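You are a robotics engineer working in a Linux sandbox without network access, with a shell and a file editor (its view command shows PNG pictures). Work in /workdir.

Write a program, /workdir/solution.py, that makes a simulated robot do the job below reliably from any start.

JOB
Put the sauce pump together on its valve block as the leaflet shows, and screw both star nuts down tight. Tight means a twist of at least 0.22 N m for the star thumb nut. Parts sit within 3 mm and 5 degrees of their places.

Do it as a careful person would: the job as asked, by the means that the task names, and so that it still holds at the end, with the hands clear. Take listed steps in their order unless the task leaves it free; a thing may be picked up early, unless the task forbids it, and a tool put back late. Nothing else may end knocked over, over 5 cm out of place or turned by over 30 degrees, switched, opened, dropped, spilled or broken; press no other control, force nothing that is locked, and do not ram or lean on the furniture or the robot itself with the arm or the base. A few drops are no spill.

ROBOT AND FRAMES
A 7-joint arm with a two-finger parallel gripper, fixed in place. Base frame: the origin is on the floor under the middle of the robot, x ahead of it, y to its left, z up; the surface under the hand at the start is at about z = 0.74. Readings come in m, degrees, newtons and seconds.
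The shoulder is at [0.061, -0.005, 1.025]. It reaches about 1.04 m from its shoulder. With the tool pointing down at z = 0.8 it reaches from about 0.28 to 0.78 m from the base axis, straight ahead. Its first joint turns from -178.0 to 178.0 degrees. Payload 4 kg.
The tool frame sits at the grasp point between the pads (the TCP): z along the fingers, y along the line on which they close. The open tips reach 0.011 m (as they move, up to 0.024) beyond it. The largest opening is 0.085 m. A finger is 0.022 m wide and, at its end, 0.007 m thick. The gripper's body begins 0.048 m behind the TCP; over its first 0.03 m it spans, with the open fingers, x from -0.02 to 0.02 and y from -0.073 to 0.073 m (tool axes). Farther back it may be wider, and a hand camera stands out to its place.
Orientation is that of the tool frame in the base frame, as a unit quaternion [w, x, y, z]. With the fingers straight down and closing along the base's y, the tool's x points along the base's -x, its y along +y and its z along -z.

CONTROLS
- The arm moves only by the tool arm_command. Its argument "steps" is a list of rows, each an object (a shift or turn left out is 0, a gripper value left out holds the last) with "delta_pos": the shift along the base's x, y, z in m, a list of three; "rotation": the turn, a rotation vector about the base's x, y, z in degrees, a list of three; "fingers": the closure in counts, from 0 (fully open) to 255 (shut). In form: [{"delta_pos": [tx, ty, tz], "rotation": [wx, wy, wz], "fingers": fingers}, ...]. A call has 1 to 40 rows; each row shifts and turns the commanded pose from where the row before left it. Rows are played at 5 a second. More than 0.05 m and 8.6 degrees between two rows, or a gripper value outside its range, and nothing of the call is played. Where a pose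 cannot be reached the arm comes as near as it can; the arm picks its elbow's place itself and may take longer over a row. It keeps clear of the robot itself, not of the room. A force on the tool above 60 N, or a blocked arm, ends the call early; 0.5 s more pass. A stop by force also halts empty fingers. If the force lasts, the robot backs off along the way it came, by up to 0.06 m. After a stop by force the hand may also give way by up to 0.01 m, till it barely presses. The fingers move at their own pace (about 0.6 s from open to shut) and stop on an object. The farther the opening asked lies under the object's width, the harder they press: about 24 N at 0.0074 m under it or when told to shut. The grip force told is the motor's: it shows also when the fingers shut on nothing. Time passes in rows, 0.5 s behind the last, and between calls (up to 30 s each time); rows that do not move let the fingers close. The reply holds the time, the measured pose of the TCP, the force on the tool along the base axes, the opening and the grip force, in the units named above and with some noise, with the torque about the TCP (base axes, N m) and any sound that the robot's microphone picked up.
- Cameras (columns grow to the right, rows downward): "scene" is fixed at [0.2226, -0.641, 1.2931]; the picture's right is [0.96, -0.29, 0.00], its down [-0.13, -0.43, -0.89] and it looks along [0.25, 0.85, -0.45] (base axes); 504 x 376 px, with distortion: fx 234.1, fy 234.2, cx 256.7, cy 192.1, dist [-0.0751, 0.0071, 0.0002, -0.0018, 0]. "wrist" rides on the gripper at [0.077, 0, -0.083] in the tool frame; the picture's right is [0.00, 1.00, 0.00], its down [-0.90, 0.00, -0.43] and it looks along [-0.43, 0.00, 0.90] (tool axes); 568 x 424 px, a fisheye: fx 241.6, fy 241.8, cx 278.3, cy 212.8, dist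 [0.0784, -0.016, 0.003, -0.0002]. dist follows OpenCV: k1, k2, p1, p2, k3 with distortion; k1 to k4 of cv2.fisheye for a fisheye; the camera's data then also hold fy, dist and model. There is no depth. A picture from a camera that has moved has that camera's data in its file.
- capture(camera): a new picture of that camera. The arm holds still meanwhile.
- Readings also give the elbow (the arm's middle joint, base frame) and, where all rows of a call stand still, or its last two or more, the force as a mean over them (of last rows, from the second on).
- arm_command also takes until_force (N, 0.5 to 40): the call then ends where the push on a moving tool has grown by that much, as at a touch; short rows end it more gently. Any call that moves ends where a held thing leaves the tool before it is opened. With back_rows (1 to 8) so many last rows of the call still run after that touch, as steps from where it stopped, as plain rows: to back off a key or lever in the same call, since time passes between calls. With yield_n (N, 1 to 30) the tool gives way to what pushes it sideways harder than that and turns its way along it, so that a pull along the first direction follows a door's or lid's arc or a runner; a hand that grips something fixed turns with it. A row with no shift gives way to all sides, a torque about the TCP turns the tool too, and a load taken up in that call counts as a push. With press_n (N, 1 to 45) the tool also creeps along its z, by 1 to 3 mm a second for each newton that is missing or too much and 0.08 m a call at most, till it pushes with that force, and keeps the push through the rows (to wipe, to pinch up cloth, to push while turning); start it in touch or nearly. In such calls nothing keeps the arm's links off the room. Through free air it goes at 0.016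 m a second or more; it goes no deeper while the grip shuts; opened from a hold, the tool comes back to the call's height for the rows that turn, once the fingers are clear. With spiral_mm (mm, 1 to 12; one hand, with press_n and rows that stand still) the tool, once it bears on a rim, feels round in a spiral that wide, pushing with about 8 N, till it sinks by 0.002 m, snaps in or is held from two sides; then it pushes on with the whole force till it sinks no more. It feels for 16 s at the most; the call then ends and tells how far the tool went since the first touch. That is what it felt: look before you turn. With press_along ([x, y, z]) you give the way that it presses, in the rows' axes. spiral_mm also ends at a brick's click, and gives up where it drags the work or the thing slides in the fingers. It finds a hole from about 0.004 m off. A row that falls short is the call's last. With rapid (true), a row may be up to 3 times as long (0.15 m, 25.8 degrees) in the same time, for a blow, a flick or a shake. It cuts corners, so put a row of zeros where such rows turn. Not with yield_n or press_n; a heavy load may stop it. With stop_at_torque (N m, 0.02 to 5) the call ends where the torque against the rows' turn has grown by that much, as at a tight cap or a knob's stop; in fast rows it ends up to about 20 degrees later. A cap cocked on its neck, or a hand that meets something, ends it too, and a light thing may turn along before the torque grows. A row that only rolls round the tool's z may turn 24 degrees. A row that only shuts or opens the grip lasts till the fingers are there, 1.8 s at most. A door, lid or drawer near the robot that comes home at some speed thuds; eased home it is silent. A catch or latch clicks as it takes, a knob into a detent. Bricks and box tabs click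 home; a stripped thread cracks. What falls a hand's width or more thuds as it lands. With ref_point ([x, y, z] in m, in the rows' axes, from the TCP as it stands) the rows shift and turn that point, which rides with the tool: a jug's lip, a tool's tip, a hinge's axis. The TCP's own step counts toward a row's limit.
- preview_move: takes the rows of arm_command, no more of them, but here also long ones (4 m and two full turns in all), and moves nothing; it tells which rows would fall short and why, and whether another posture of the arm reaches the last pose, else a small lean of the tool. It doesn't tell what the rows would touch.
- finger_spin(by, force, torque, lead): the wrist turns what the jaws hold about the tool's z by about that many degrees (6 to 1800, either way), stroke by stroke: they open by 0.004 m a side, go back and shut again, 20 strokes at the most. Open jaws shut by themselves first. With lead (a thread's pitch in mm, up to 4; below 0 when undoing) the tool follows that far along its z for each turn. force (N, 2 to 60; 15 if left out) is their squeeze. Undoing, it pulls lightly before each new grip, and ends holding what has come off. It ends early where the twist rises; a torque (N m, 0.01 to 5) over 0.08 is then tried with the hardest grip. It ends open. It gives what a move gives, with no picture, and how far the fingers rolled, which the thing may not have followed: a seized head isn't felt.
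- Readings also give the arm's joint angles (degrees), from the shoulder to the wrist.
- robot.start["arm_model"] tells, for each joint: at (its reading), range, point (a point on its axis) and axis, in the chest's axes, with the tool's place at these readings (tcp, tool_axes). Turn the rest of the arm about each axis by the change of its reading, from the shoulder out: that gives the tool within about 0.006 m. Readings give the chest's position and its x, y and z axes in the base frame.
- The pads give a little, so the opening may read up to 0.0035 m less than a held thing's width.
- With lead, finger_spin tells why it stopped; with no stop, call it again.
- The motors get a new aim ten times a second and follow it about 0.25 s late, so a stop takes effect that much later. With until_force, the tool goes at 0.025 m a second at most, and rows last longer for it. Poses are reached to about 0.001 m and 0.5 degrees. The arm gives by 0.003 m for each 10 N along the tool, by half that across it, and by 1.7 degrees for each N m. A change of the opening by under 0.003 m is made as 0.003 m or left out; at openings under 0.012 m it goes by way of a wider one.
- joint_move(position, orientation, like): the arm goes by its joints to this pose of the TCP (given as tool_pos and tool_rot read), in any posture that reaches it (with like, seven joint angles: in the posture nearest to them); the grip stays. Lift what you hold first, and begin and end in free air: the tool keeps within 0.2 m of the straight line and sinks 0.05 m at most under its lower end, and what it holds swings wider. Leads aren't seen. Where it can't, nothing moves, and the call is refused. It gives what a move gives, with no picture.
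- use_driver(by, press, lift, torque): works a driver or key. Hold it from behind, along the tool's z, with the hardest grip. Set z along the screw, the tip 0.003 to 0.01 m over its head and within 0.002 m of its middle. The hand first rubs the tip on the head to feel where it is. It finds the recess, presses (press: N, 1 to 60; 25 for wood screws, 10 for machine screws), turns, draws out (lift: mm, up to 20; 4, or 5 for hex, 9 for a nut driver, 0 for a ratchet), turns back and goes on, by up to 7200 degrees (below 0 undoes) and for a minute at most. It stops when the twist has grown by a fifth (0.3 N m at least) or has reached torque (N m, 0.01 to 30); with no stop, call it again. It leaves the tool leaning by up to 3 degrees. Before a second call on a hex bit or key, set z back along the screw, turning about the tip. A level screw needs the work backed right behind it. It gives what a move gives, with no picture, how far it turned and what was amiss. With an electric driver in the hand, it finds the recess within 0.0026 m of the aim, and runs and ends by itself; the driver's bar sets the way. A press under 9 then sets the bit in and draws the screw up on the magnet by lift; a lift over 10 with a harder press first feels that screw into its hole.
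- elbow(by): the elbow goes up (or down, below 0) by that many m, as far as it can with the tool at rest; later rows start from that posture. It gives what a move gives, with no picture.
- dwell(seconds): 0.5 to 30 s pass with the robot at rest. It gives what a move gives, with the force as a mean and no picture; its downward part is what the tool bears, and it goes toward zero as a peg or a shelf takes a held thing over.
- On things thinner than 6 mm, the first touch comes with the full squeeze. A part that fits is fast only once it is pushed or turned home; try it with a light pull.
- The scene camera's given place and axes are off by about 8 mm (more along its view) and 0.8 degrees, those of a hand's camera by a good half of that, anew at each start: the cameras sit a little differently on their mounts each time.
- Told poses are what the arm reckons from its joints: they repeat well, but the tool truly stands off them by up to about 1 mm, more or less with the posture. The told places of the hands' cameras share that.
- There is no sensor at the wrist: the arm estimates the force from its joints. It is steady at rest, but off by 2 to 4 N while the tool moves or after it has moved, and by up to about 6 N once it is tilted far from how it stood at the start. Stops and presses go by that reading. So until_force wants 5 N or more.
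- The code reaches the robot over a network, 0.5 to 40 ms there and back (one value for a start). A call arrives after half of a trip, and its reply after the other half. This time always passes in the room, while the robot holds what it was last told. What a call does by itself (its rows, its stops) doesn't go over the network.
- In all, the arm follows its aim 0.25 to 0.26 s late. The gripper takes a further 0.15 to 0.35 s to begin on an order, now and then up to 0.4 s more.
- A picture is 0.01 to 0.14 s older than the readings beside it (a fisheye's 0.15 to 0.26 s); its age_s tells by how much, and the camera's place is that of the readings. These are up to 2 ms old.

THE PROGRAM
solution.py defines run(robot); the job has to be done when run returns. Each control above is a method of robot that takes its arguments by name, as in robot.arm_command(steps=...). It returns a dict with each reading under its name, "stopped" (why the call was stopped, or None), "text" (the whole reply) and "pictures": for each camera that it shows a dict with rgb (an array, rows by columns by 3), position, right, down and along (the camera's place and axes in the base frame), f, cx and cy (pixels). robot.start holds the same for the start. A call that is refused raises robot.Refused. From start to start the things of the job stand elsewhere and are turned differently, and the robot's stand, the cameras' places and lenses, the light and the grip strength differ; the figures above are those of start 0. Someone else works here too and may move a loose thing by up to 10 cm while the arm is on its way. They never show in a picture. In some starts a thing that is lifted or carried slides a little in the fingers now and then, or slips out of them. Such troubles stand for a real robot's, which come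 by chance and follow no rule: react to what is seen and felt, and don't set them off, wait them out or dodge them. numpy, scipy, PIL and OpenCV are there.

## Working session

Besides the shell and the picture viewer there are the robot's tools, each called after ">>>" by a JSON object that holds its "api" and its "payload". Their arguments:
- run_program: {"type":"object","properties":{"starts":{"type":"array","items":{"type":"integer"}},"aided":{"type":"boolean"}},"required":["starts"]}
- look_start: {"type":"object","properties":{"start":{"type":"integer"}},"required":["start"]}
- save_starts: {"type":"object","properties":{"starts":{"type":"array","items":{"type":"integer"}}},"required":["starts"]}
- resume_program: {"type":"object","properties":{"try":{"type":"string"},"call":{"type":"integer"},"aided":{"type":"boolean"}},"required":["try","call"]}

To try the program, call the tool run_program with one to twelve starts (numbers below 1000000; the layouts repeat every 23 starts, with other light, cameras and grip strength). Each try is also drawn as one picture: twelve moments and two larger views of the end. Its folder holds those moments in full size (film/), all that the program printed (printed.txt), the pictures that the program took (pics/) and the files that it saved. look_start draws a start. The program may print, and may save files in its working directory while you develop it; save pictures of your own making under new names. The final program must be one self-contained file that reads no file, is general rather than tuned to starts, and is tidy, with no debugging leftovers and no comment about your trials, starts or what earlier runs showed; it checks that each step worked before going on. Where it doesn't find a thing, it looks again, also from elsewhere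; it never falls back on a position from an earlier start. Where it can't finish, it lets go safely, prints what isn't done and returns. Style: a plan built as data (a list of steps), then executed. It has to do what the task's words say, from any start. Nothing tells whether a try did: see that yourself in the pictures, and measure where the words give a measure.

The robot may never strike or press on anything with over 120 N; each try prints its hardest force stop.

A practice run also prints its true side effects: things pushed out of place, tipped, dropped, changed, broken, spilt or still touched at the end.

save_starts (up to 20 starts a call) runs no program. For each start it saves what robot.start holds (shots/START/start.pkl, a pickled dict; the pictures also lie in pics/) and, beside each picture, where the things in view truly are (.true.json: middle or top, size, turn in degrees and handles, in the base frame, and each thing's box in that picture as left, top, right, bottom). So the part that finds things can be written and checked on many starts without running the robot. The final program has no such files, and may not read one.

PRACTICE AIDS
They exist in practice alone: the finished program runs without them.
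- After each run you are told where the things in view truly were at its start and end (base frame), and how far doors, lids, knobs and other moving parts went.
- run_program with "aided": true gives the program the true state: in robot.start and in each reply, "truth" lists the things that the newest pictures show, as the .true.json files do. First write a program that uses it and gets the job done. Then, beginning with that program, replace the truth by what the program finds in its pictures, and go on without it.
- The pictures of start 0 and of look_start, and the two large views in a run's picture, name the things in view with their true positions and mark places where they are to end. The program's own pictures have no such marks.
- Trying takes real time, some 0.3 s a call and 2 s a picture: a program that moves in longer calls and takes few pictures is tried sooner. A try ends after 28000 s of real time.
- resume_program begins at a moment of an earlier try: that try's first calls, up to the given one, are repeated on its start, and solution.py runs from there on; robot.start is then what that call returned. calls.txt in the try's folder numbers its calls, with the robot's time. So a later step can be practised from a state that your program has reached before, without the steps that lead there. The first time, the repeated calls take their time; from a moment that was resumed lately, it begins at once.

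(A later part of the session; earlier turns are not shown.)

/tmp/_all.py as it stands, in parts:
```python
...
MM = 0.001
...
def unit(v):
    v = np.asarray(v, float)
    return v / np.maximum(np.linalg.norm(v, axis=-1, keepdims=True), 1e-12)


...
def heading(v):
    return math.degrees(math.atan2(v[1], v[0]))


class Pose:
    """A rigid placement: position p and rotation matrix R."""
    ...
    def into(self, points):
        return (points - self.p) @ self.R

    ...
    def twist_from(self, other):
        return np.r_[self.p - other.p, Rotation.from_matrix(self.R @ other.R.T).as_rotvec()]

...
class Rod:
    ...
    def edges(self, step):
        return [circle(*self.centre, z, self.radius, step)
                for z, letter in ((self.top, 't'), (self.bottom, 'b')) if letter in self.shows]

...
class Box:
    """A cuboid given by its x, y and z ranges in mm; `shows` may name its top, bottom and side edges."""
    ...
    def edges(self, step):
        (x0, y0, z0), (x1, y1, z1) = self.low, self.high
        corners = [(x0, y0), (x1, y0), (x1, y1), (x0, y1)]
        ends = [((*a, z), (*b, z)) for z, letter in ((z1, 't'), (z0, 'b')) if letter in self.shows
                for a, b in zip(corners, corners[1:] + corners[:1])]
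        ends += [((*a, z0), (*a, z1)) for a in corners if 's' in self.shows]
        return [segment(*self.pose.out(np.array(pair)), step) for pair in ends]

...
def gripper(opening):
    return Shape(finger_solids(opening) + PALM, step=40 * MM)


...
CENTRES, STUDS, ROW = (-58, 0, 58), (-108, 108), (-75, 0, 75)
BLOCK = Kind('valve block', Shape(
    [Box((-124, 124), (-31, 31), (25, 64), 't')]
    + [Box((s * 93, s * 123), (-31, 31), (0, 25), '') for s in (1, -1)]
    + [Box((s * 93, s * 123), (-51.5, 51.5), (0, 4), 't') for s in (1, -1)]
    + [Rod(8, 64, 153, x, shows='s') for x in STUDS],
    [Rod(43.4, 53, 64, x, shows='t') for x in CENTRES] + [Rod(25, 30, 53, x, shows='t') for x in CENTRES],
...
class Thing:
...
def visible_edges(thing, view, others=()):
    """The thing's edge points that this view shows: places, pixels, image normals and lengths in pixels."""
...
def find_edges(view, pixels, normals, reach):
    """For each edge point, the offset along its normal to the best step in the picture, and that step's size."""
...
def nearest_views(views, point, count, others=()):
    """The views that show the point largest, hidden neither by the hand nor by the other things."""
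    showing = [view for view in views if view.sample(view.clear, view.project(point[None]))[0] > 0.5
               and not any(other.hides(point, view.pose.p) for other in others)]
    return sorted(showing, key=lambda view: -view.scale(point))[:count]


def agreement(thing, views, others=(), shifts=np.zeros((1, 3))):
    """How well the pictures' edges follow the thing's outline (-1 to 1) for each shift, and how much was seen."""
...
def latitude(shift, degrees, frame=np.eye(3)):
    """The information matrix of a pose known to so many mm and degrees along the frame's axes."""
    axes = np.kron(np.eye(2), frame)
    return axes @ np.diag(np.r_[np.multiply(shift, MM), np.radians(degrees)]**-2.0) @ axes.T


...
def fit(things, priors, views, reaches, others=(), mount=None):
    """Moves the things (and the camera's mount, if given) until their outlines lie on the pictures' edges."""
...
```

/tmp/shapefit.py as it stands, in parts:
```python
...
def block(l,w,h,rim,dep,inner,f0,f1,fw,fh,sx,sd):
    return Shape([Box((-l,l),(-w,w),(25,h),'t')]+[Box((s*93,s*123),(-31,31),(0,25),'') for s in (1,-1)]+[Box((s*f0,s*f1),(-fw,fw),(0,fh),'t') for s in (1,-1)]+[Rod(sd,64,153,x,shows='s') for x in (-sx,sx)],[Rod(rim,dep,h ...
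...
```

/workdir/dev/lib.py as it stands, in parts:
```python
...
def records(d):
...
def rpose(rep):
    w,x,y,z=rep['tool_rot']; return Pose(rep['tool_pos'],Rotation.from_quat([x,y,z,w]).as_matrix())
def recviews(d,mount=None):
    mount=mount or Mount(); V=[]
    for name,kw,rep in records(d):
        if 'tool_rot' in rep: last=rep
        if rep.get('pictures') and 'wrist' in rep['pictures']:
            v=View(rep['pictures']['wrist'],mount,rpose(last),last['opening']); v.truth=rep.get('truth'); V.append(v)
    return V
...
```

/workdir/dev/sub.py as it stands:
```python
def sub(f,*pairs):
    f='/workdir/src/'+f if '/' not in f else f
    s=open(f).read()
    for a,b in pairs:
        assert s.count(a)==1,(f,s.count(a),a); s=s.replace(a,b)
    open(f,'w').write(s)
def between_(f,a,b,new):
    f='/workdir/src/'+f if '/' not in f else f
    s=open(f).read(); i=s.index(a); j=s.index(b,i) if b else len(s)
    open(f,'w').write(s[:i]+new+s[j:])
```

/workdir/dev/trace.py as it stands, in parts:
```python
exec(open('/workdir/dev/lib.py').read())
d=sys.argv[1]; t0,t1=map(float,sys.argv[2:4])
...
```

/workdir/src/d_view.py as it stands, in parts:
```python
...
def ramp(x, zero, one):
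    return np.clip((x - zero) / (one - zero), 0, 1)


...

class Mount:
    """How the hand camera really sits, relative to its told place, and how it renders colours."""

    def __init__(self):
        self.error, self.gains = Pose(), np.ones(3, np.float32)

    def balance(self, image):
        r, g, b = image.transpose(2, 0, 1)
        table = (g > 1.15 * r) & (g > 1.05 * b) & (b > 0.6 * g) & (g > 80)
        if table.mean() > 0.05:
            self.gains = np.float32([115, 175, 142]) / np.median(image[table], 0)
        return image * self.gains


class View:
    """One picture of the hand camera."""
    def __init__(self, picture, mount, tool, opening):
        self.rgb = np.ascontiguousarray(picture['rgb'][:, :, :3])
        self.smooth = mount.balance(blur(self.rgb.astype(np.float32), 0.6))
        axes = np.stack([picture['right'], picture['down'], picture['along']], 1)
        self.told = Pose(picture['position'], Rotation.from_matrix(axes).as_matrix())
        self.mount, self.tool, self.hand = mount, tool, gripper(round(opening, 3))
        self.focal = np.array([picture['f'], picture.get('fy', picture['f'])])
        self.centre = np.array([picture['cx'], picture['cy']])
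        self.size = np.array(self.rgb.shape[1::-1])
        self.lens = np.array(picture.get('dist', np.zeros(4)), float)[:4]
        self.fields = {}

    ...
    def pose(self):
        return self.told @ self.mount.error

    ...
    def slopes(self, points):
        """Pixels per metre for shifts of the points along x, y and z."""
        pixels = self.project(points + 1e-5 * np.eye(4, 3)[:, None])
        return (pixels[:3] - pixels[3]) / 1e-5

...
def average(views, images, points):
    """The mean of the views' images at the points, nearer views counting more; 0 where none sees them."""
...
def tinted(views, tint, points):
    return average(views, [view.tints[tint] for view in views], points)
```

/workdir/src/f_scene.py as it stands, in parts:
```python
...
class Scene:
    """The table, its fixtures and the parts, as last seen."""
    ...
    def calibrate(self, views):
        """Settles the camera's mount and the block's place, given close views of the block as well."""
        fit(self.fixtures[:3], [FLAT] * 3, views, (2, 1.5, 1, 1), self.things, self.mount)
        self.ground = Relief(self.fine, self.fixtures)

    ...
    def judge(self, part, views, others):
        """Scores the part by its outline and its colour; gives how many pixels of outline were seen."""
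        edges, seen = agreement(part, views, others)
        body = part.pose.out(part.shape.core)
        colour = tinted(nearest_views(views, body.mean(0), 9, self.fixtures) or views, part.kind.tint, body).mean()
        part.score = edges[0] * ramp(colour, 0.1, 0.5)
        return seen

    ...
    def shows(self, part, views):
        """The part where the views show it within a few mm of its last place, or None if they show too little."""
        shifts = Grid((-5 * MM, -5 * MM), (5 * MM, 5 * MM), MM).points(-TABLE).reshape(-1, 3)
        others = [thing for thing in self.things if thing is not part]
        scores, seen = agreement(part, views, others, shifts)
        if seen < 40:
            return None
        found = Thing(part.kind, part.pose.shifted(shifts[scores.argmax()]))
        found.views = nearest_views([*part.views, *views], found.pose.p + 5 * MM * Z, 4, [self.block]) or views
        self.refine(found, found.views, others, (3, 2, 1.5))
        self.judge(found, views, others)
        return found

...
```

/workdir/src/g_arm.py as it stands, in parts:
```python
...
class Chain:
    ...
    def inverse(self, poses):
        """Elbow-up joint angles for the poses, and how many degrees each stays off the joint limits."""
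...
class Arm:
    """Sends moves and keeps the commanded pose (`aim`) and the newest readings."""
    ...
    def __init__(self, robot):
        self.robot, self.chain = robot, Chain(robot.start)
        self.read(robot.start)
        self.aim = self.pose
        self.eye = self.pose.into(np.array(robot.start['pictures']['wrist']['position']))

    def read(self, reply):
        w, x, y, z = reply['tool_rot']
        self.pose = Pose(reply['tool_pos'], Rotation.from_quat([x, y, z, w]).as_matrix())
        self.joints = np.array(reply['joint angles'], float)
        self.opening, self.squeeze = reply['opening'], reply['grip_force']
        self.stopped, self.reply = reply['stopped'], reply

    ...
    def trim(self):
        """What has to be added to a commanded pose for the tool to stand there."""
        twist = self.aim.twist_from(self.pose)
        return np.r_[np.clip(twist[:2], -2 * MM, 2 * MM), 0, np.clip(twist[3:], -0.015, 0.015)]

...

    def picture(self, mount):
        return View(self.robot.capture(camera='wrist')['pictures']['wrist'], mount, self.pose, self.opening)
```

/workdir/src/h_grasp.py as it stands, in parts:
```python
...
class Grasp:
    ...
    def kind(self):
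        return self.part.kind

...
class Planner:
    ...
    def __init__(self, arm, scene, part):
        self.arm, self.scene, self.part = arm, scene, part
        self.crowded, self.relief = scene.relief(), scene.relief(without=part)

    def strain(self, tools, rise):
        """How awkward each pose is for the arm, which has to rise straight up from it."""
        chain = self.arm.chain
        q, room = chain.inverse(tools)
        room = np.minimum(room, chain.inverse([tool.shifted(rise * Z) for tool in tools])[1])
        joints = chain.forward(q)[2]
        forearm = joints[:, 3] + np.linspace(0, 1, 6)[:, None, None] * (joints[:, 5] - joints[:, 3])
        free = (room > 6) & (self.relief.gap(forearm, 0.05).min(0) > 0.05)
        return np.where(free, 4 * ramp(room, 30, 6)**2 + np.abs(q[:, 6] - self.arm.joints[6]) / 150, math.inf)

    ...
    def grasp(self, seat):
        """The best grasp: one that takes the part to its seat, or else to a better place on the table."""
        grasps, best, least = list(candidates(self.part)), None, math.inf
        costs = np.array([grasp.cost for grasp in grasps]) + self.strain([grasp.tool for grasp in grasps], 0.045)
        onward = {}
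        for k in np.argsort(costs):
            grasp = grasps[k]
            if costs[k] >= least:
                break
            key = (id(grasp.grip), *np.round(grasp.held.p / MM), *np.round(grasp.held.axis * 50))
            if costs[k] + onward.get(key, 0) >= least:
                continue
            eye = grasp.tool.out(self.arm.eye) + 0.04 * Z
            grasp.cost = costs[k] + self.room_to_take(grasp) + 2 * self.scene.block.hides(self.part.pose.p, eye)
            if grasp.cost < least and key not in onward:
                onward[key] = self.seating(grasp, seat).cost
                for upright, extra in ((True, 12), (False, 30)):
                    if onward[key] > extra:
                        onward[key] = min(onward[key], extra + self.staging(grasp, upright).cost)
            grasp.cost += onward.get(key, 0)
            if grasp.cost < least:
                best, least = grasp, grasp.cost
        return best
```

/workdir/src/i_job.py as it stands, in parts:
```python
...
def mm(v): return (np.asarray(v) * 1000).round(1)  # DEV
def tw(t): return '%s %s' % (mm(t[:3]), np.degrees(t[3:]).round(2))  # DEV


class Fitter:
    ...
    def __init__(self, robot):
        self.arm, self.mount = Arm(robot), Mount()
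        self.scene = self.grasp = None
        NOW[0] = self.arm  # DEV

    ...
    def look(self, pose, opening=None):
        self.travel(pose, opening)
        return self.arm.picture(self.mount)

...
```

View /workdir/view/a.png

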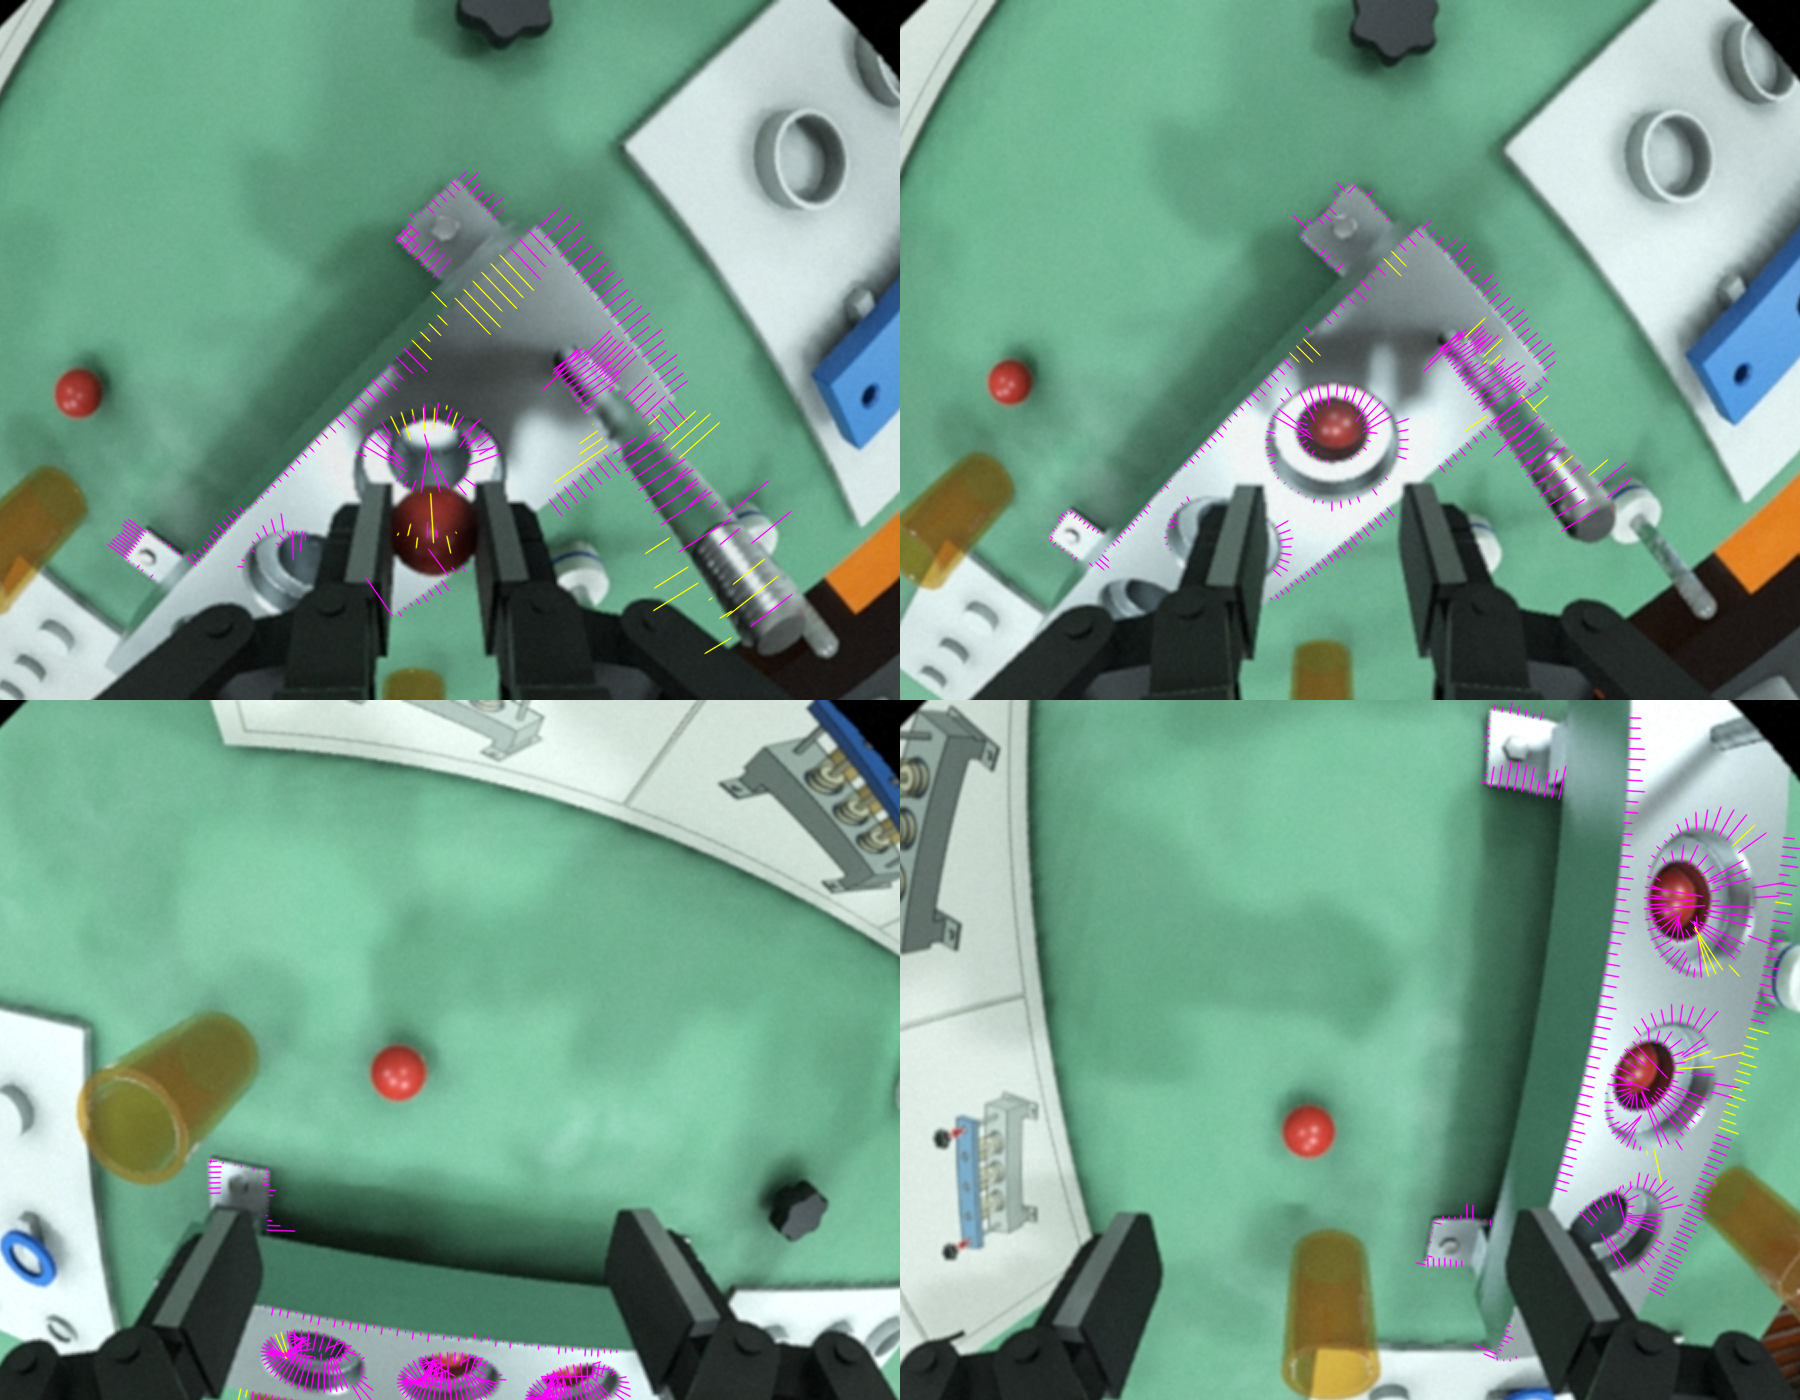

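```bash
cd /workdir; python3 - <<'E'
exec(open('/workdir/dev/sub.py').read())
between_('d_view.py','class Mount:','    def balance','''def told_pose(picture):
    axes = np.stack([picture['right'], picture['down'], picture['along']], 1)
    return Pose(picture['position'], Rotation.from_matrix(axes).as_matrix())


class Mount:
    """Where the hand camera is told to sit on the tool, how far it is off that, and how it renders colours."""

    def __init__(self, told):
        self.told, self.error, self.gains = told, Pose(), np.ones(3, np.float32)

''')
sub('d_view.py',("""        axes = np.stack([picture['right'], picture['down'], picture['along']], 1)
        self.told = Pose(picture['position'], Rotation.from_matrix(axes).as_matrix())
        self.mount, self.tool, self.hand = mount, tool, gripper(round(opening, 3))
""","""        self.mount, self.hand = mount, gripper(round(opening, 3))
        self.tool = Pose(tool.p, told_pose(picture).R @ mount.told.R.T)
        self.told = self.tool @ mount.told
"""))
sub('g_arm.py',("""        self.eye = self.pose.into(np.array(robot.start['pictures']['wrist']['position']))
""","""        self.mount = Mount(self.pose.inverse() @ told_pose(robot.start['pictures']['wrist']))
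"""),("""    def picture(self, mount):
        return View(self.robot.capture(camera='wrist')['pictures']['wrist'], mount, self.pose, self.opening)
""","""    def picture(self):
        return View(self.robot.capture(camera='wrist')['pictures']['wrist'], self.mount, self.pose, self.opening)
"""),("return np.r_[np.clip(twist[:2], -2 * MM, 2 * MM), 0, np.clip(twist[3:], -0.015, 0.015)]","return np.r_[np.clip(twist[:3], -4 * MM, 4 * MM), np.clip(twist[3:], -0.015, 0.015)]"))
s=open('src/i_job.py').read()
s=s.replace('self.arm.picture(self.mount)','self.arm.picture()').replace('self.arm, self.mount = Arm(robot), Mount()','self.arm = Arm(robot)').replace('self.mount','self.arm.mount')
open('src/i_job.py','w').write(s)
sub('h_grasp.py',("grasp.tool.out(self.arm.eye)","grasp.tool.out(self.arm.mount.told.p)"),
("np.abs(q[:, 6] - self.arm.joints[6]) / 150","np.abs(q[:, 6] - self.wrist) / 150"),
("        self.crowded, self.relief","        self.wrist = arm.chain.inverse([arm.aim])[0][0, 6]\n        self.crowded, self.relief"))
sub('f_scene.py',("""        colour = tinted(nearest_views(views, body.mean(0), 9, self.fixtures) or views, part.kind.tint, body).mean()
        part.score = edges[0] * ramp(colour, 0.1, 0.5)
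""","""        views = nearest_views(views, body.mean(0), 9, self.fixtures) or views
        in_sight = average(views, [view.clear for view in views], body).sum()
        part.score = edges[0] * ramp(tinted(views, part.kind.tint, body).sum() / (in_sight + 0.1), 0.1, 0.5)
"""),("        if seen < 40:\n","        if seen < 40 or not nearest_views(views, part.pose.p, 1):\n"))
sub('/workdir/dev/lib.py',("    mount=mount or Mount(); V=[]\n    for name,kw,rep in records(d):\n","    V=[]\n    for name,kw,rep in records(d):\n        mount=mount or Mount(rpose(rep).inverse()@told_pose(rep['pictures']['wrist']))\n"))
E
cat > /tmp/t.py <<'E'
exec(open('/workdir/dev/lib.py').read())
V=recviews('runs/010_start23'); m=V[0].mount
sc=Scene(V[1:11],m); sc.calibrate(V[1:15]); print(tw(m.error.twist_from(Pose())),mm(sc.block.pose.p),heading(sc.block.pose.R[:,0]))
# residuals per feature, in mm, outward positive
def feats(views,pose):
    out={}
    F={'top':Box((-124, 124), (-31, 31), (25, 64), 't')}
    for v in views:
        t=Thing(BLOCK,pose); pts,pix,nor,ln=visible_edges(t,v); off,st=find_edges(v,pix,nor,3); own=pose.into(pts)*1000
        sl=(v.slopes(pts)*nor).sum(2).T@pose.R/1000
        for p,o,s_,g in zip(own,off,st,sl):
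            if s_<8: continue
            c=min(CENTRES,key=lambda c:abs(c-p[0])); rr=np.hypot(p[0]-c,p[1]); sd=min(STUDS,key=lambda c:abs(c-p[0]))
            if abs(p[2]-64)<.01 and abs(abs(p[1])-31)<.01: k,d='side%+d'%np.sign(p[1]),[0,np.sign(p[1]),0]
            elif abs(p[2]-64)<.01 and abs(abs(p[0])-124)<.01: k,d='end%+d'%np.sign(p[0]),[np.sign(p[0]),0,0]
            elif abs(p[2]-64)<.01: k,d='bore',unit([p[0]-c,p[1],0])
            elif abs(p[2]-53)<.01: k,d='inner',unit([p[0]-c,p[1],0])
            elif p[2]>64: k,d='stud%+d'%np.sign(p[0]),unit([p[0]-sd,p[1],0])
            elif abs(abs(p[1])-51.5)<.01: k,d='foot end',[0,np.sign(p[1]),0]
            elif abs(abs(p[0])-93)<.01: k,d='foot in',[-np.sign(p[0]),0,0]
            else: k,d='foot out',[np.sign(p[0]),0,0]
            out.setdefault(k,[]).append((o,g@d,*g))
    for k,a in sorted(out.items()):
        a=np.array(a); cols=[1] if k.startswith(('side','end','foot')) else [1,2,3] if 'stud' in k else [1,2,3,4]
        w=np.ones(len(a))
        for _ in range(10):
            x=np.linalg.lstsq(a[:,cols]*w[:,None],a[:,0]*w,rcond=None)[0]; r=a[:,0]-a[:,cols]@x; w=1/np.sqrt(1+(r/.4)**2)
        print(k,len(a),'grow,dx,dy,dz',x.round(2),'mad %.2f'%np.median(abs(r)))
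feats(V[11:15],sc.block.pose)
for k,v in enumerate(V):
    b=Thing(BLOCK,sc.block.pose); a,seen=agreement(b,[v])
    if seen>1100 and k<36:
        fit([b],[latitude((3,3,.1),(.02,.02,1))],[v],(3,2,1.5,1,1)); print(k,'%.2f %d'%(agreement(b,[v])[0][0],seen),tw(b.pose.twist_from(sc.block.pose)))
E
python3 /tmp/t.py
```

```text
[-1.2  2.3  5. ] [-0.25  0.06  0.37] [644.9 120.3 740. ] 90.03384318928018
bore 526 grow,dx,dy,dz [ 0.12 -0.1  -0.21 -0.94] mad 0.24
end+1 70 grow,dx,dy,dz [0.13] mad 0.22
end-1 56 grow,dx,dy,dz [0.08] mad 0.20
foot end 98 grow,dx,dy,dz [0.13] mad 0.23
foot in 60 grow,dx,dy,dz [-0.27] mad 0.22
foot out 58 grow,dx,dy,dz [-0.1] mad 0.14
inner 276 grow,dx,dy,dz [-0.01 -0.04 -0.02  0.39] mad 0.19
side+1 303 grow,dx,dy,dz [0.07] mad 0.18
side-1 301 grow,dx,dy,dz [0.1] mad 0.17
stud+1 201 grow,dx,dy,dz [-0.32  0.05 -0.24] mad 0.31
stud-1 174 grow,dx,dy,dz [-0.07 -0.22 -0.09] mad 0.22
11 0.83 1588 [ 0.  -0.1 -0. ] [ 0.01 -0.01 -0.03]
12 0.85 1675 [0.  0.  0.3] [0.   0.01 0.06]
13 0.87 1775 [ 0.2 -0.  -0. ] [0.   0.   0.06]
14 0.84 1382 [0.  0.  0.1] [ 0.    0.   -0.06]
19 0.77 1280 [ 0.4 -0.9  0.1] [ 0.03 -0.01 -0.43]
20 0.87 1211 [ 0.  -0.5  0.1] [ 0.02 -0.01 -0.02]
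23 0.85 1754 [-0.4 -0.3  0.2] [ 0.01 -0.01  0.02]
24 0.89 1768 [-0.3 -0.7  0.1] [0.01 0.   0.03]
25 0.84 1173 [-0.4 -0.7  0.3] [-0.    0.    0.03]
26 0.90 1531 [-0.1 -0.3  0. ] [-0.01  0.   -0.02]
28 0.87 1459 [-0.3 -0.5  0.3] [-0.    0.01  0.09]
29 0.91 1632 [-0.6 -0.3  0.2] [0.01 0.01 0.07]
30 0.91 1632 [-0.  -0.1 -0. ] [-0.01  0.   -0.02]
32 0.86 1421 [-0.5 -0.6  0.3] [-0.    0.    0.11]
33 0.91 1647 [-0.5 -0.5  0.2] [0.01 0.   0.07]
34 0.91 1629 [-0.1 -0.3  0.1] [-0.01  0.01 -0.04]
```

```bash
cd /workdir && ls -la . src dev && wc -l src/*.py
```

```text
.:
total 124
drwxr-xr-x  9 agent agent  4096 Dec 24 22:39 .
drwxr-xr-x 22 root  root   4096 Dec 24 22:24 ..
drwxr-xr-x  3 agent agent  4096 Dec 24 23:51 dev
drwxr-xr-x  2 agent agent  4096 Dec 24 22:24 pics
drwxr-xr-x 30 agent agent  4096 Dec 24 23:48 runs
drwxr-xr-x 25 agent agent  4096 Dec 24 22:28 shots
-rw-r--r--  1 agent agent 82974 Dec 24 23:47 solution.py
drwxr-xr-x  2 agent agent  4096 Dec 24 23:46 src
drwxr-xr-x  3 agent agent  4096 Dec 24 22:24 start0
drwxr-xr-x  2 agent agent  4096 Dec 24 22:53 view

dev:
total 84
drwxr-xr-x 3 agent agent 4096 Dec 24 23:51 .
drwxr-xr-x 9 agent agent 4096 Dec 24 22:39 ..
-rw-r--r-- 1 agent agent 2077 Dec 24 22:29 base.py
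-rwxr-xr-x 1 agent agent  184 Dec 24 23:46 build.sh
-rw-r--r-- 1 agent agent 5334 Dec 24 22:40 cal0.pkl
-rw-r--r-- 1 agent agent 5888 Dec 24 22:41 cal1.pkl
-rw-r--r-- 1 agent agent 4194 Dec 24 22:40 geo.py
-rw-r--r-- 1 agent agent 4556 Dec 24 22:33 kin0.py
-rw-r--r-- 1 agent agent 2864 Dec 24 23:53 lib.py
drwxr-xr-x 2 agent agent 4096 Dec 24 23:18 scenes
-rw-r--r-- 1 agent agent  872 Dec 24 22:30 show.py
-rw-r--r-- 1 agent agent  377 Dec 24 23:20 sub.py
-rw-r--r-- 1 agent agent 1551 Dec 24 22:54 survey.py
-rw-r--r-- 1 agent agent 1293 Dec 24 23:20 test_find.py
-rw-r--r-- 1 agent agent 1770 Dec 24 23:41 test_plan.py
-rw-r--r-- 1 agent agent  888 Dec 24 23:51 trace.py
-rw-r--r-- 1 agent agent 1539 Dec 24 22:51 wrap.py

src:
total 108
drwxr-xr-x 2 agent agent  4096 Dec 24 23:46 .
drwxr-xr-x 9 agent agent  4096 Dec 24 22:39 ..
-rw-r--r-- 1 agent agent  1983 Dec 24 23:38 a_head.py
-rw-r--r-- 1 agent agent  7987 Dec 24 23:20 b_solids.py
-rw-r--r-- 1 agent agent  7651 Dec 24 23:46 c_shapes.py
-rw-r--r-- 1 agent agent  7076 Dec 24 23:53 d_view.py
-rw-r--r-- 1 agent agent  9012 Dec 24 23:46 e_fit.py
-rw-r--r-- 1 agent agent 10027 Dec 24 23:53 f_scene.py
-rw-r--r-- 1 agent agent  8628 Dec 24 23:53 g_arm.py
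-rw-r--r-- 1 agent agent  8627 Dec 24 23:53 h_grasp.py
-rw-r--r-- 1 agent agent 20749 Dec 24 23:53 i_job.py
   82 src/a_head.py
  185 src/b_solids.py
  151 src/c_shapes.py
  152 src/d_view.py
  178 src/e_fit.py
  174 src/f_scene.py
  170 src/g_arm.py
  177 src/h_grasp.py
  393 src/i_job.py
 1662 total
```

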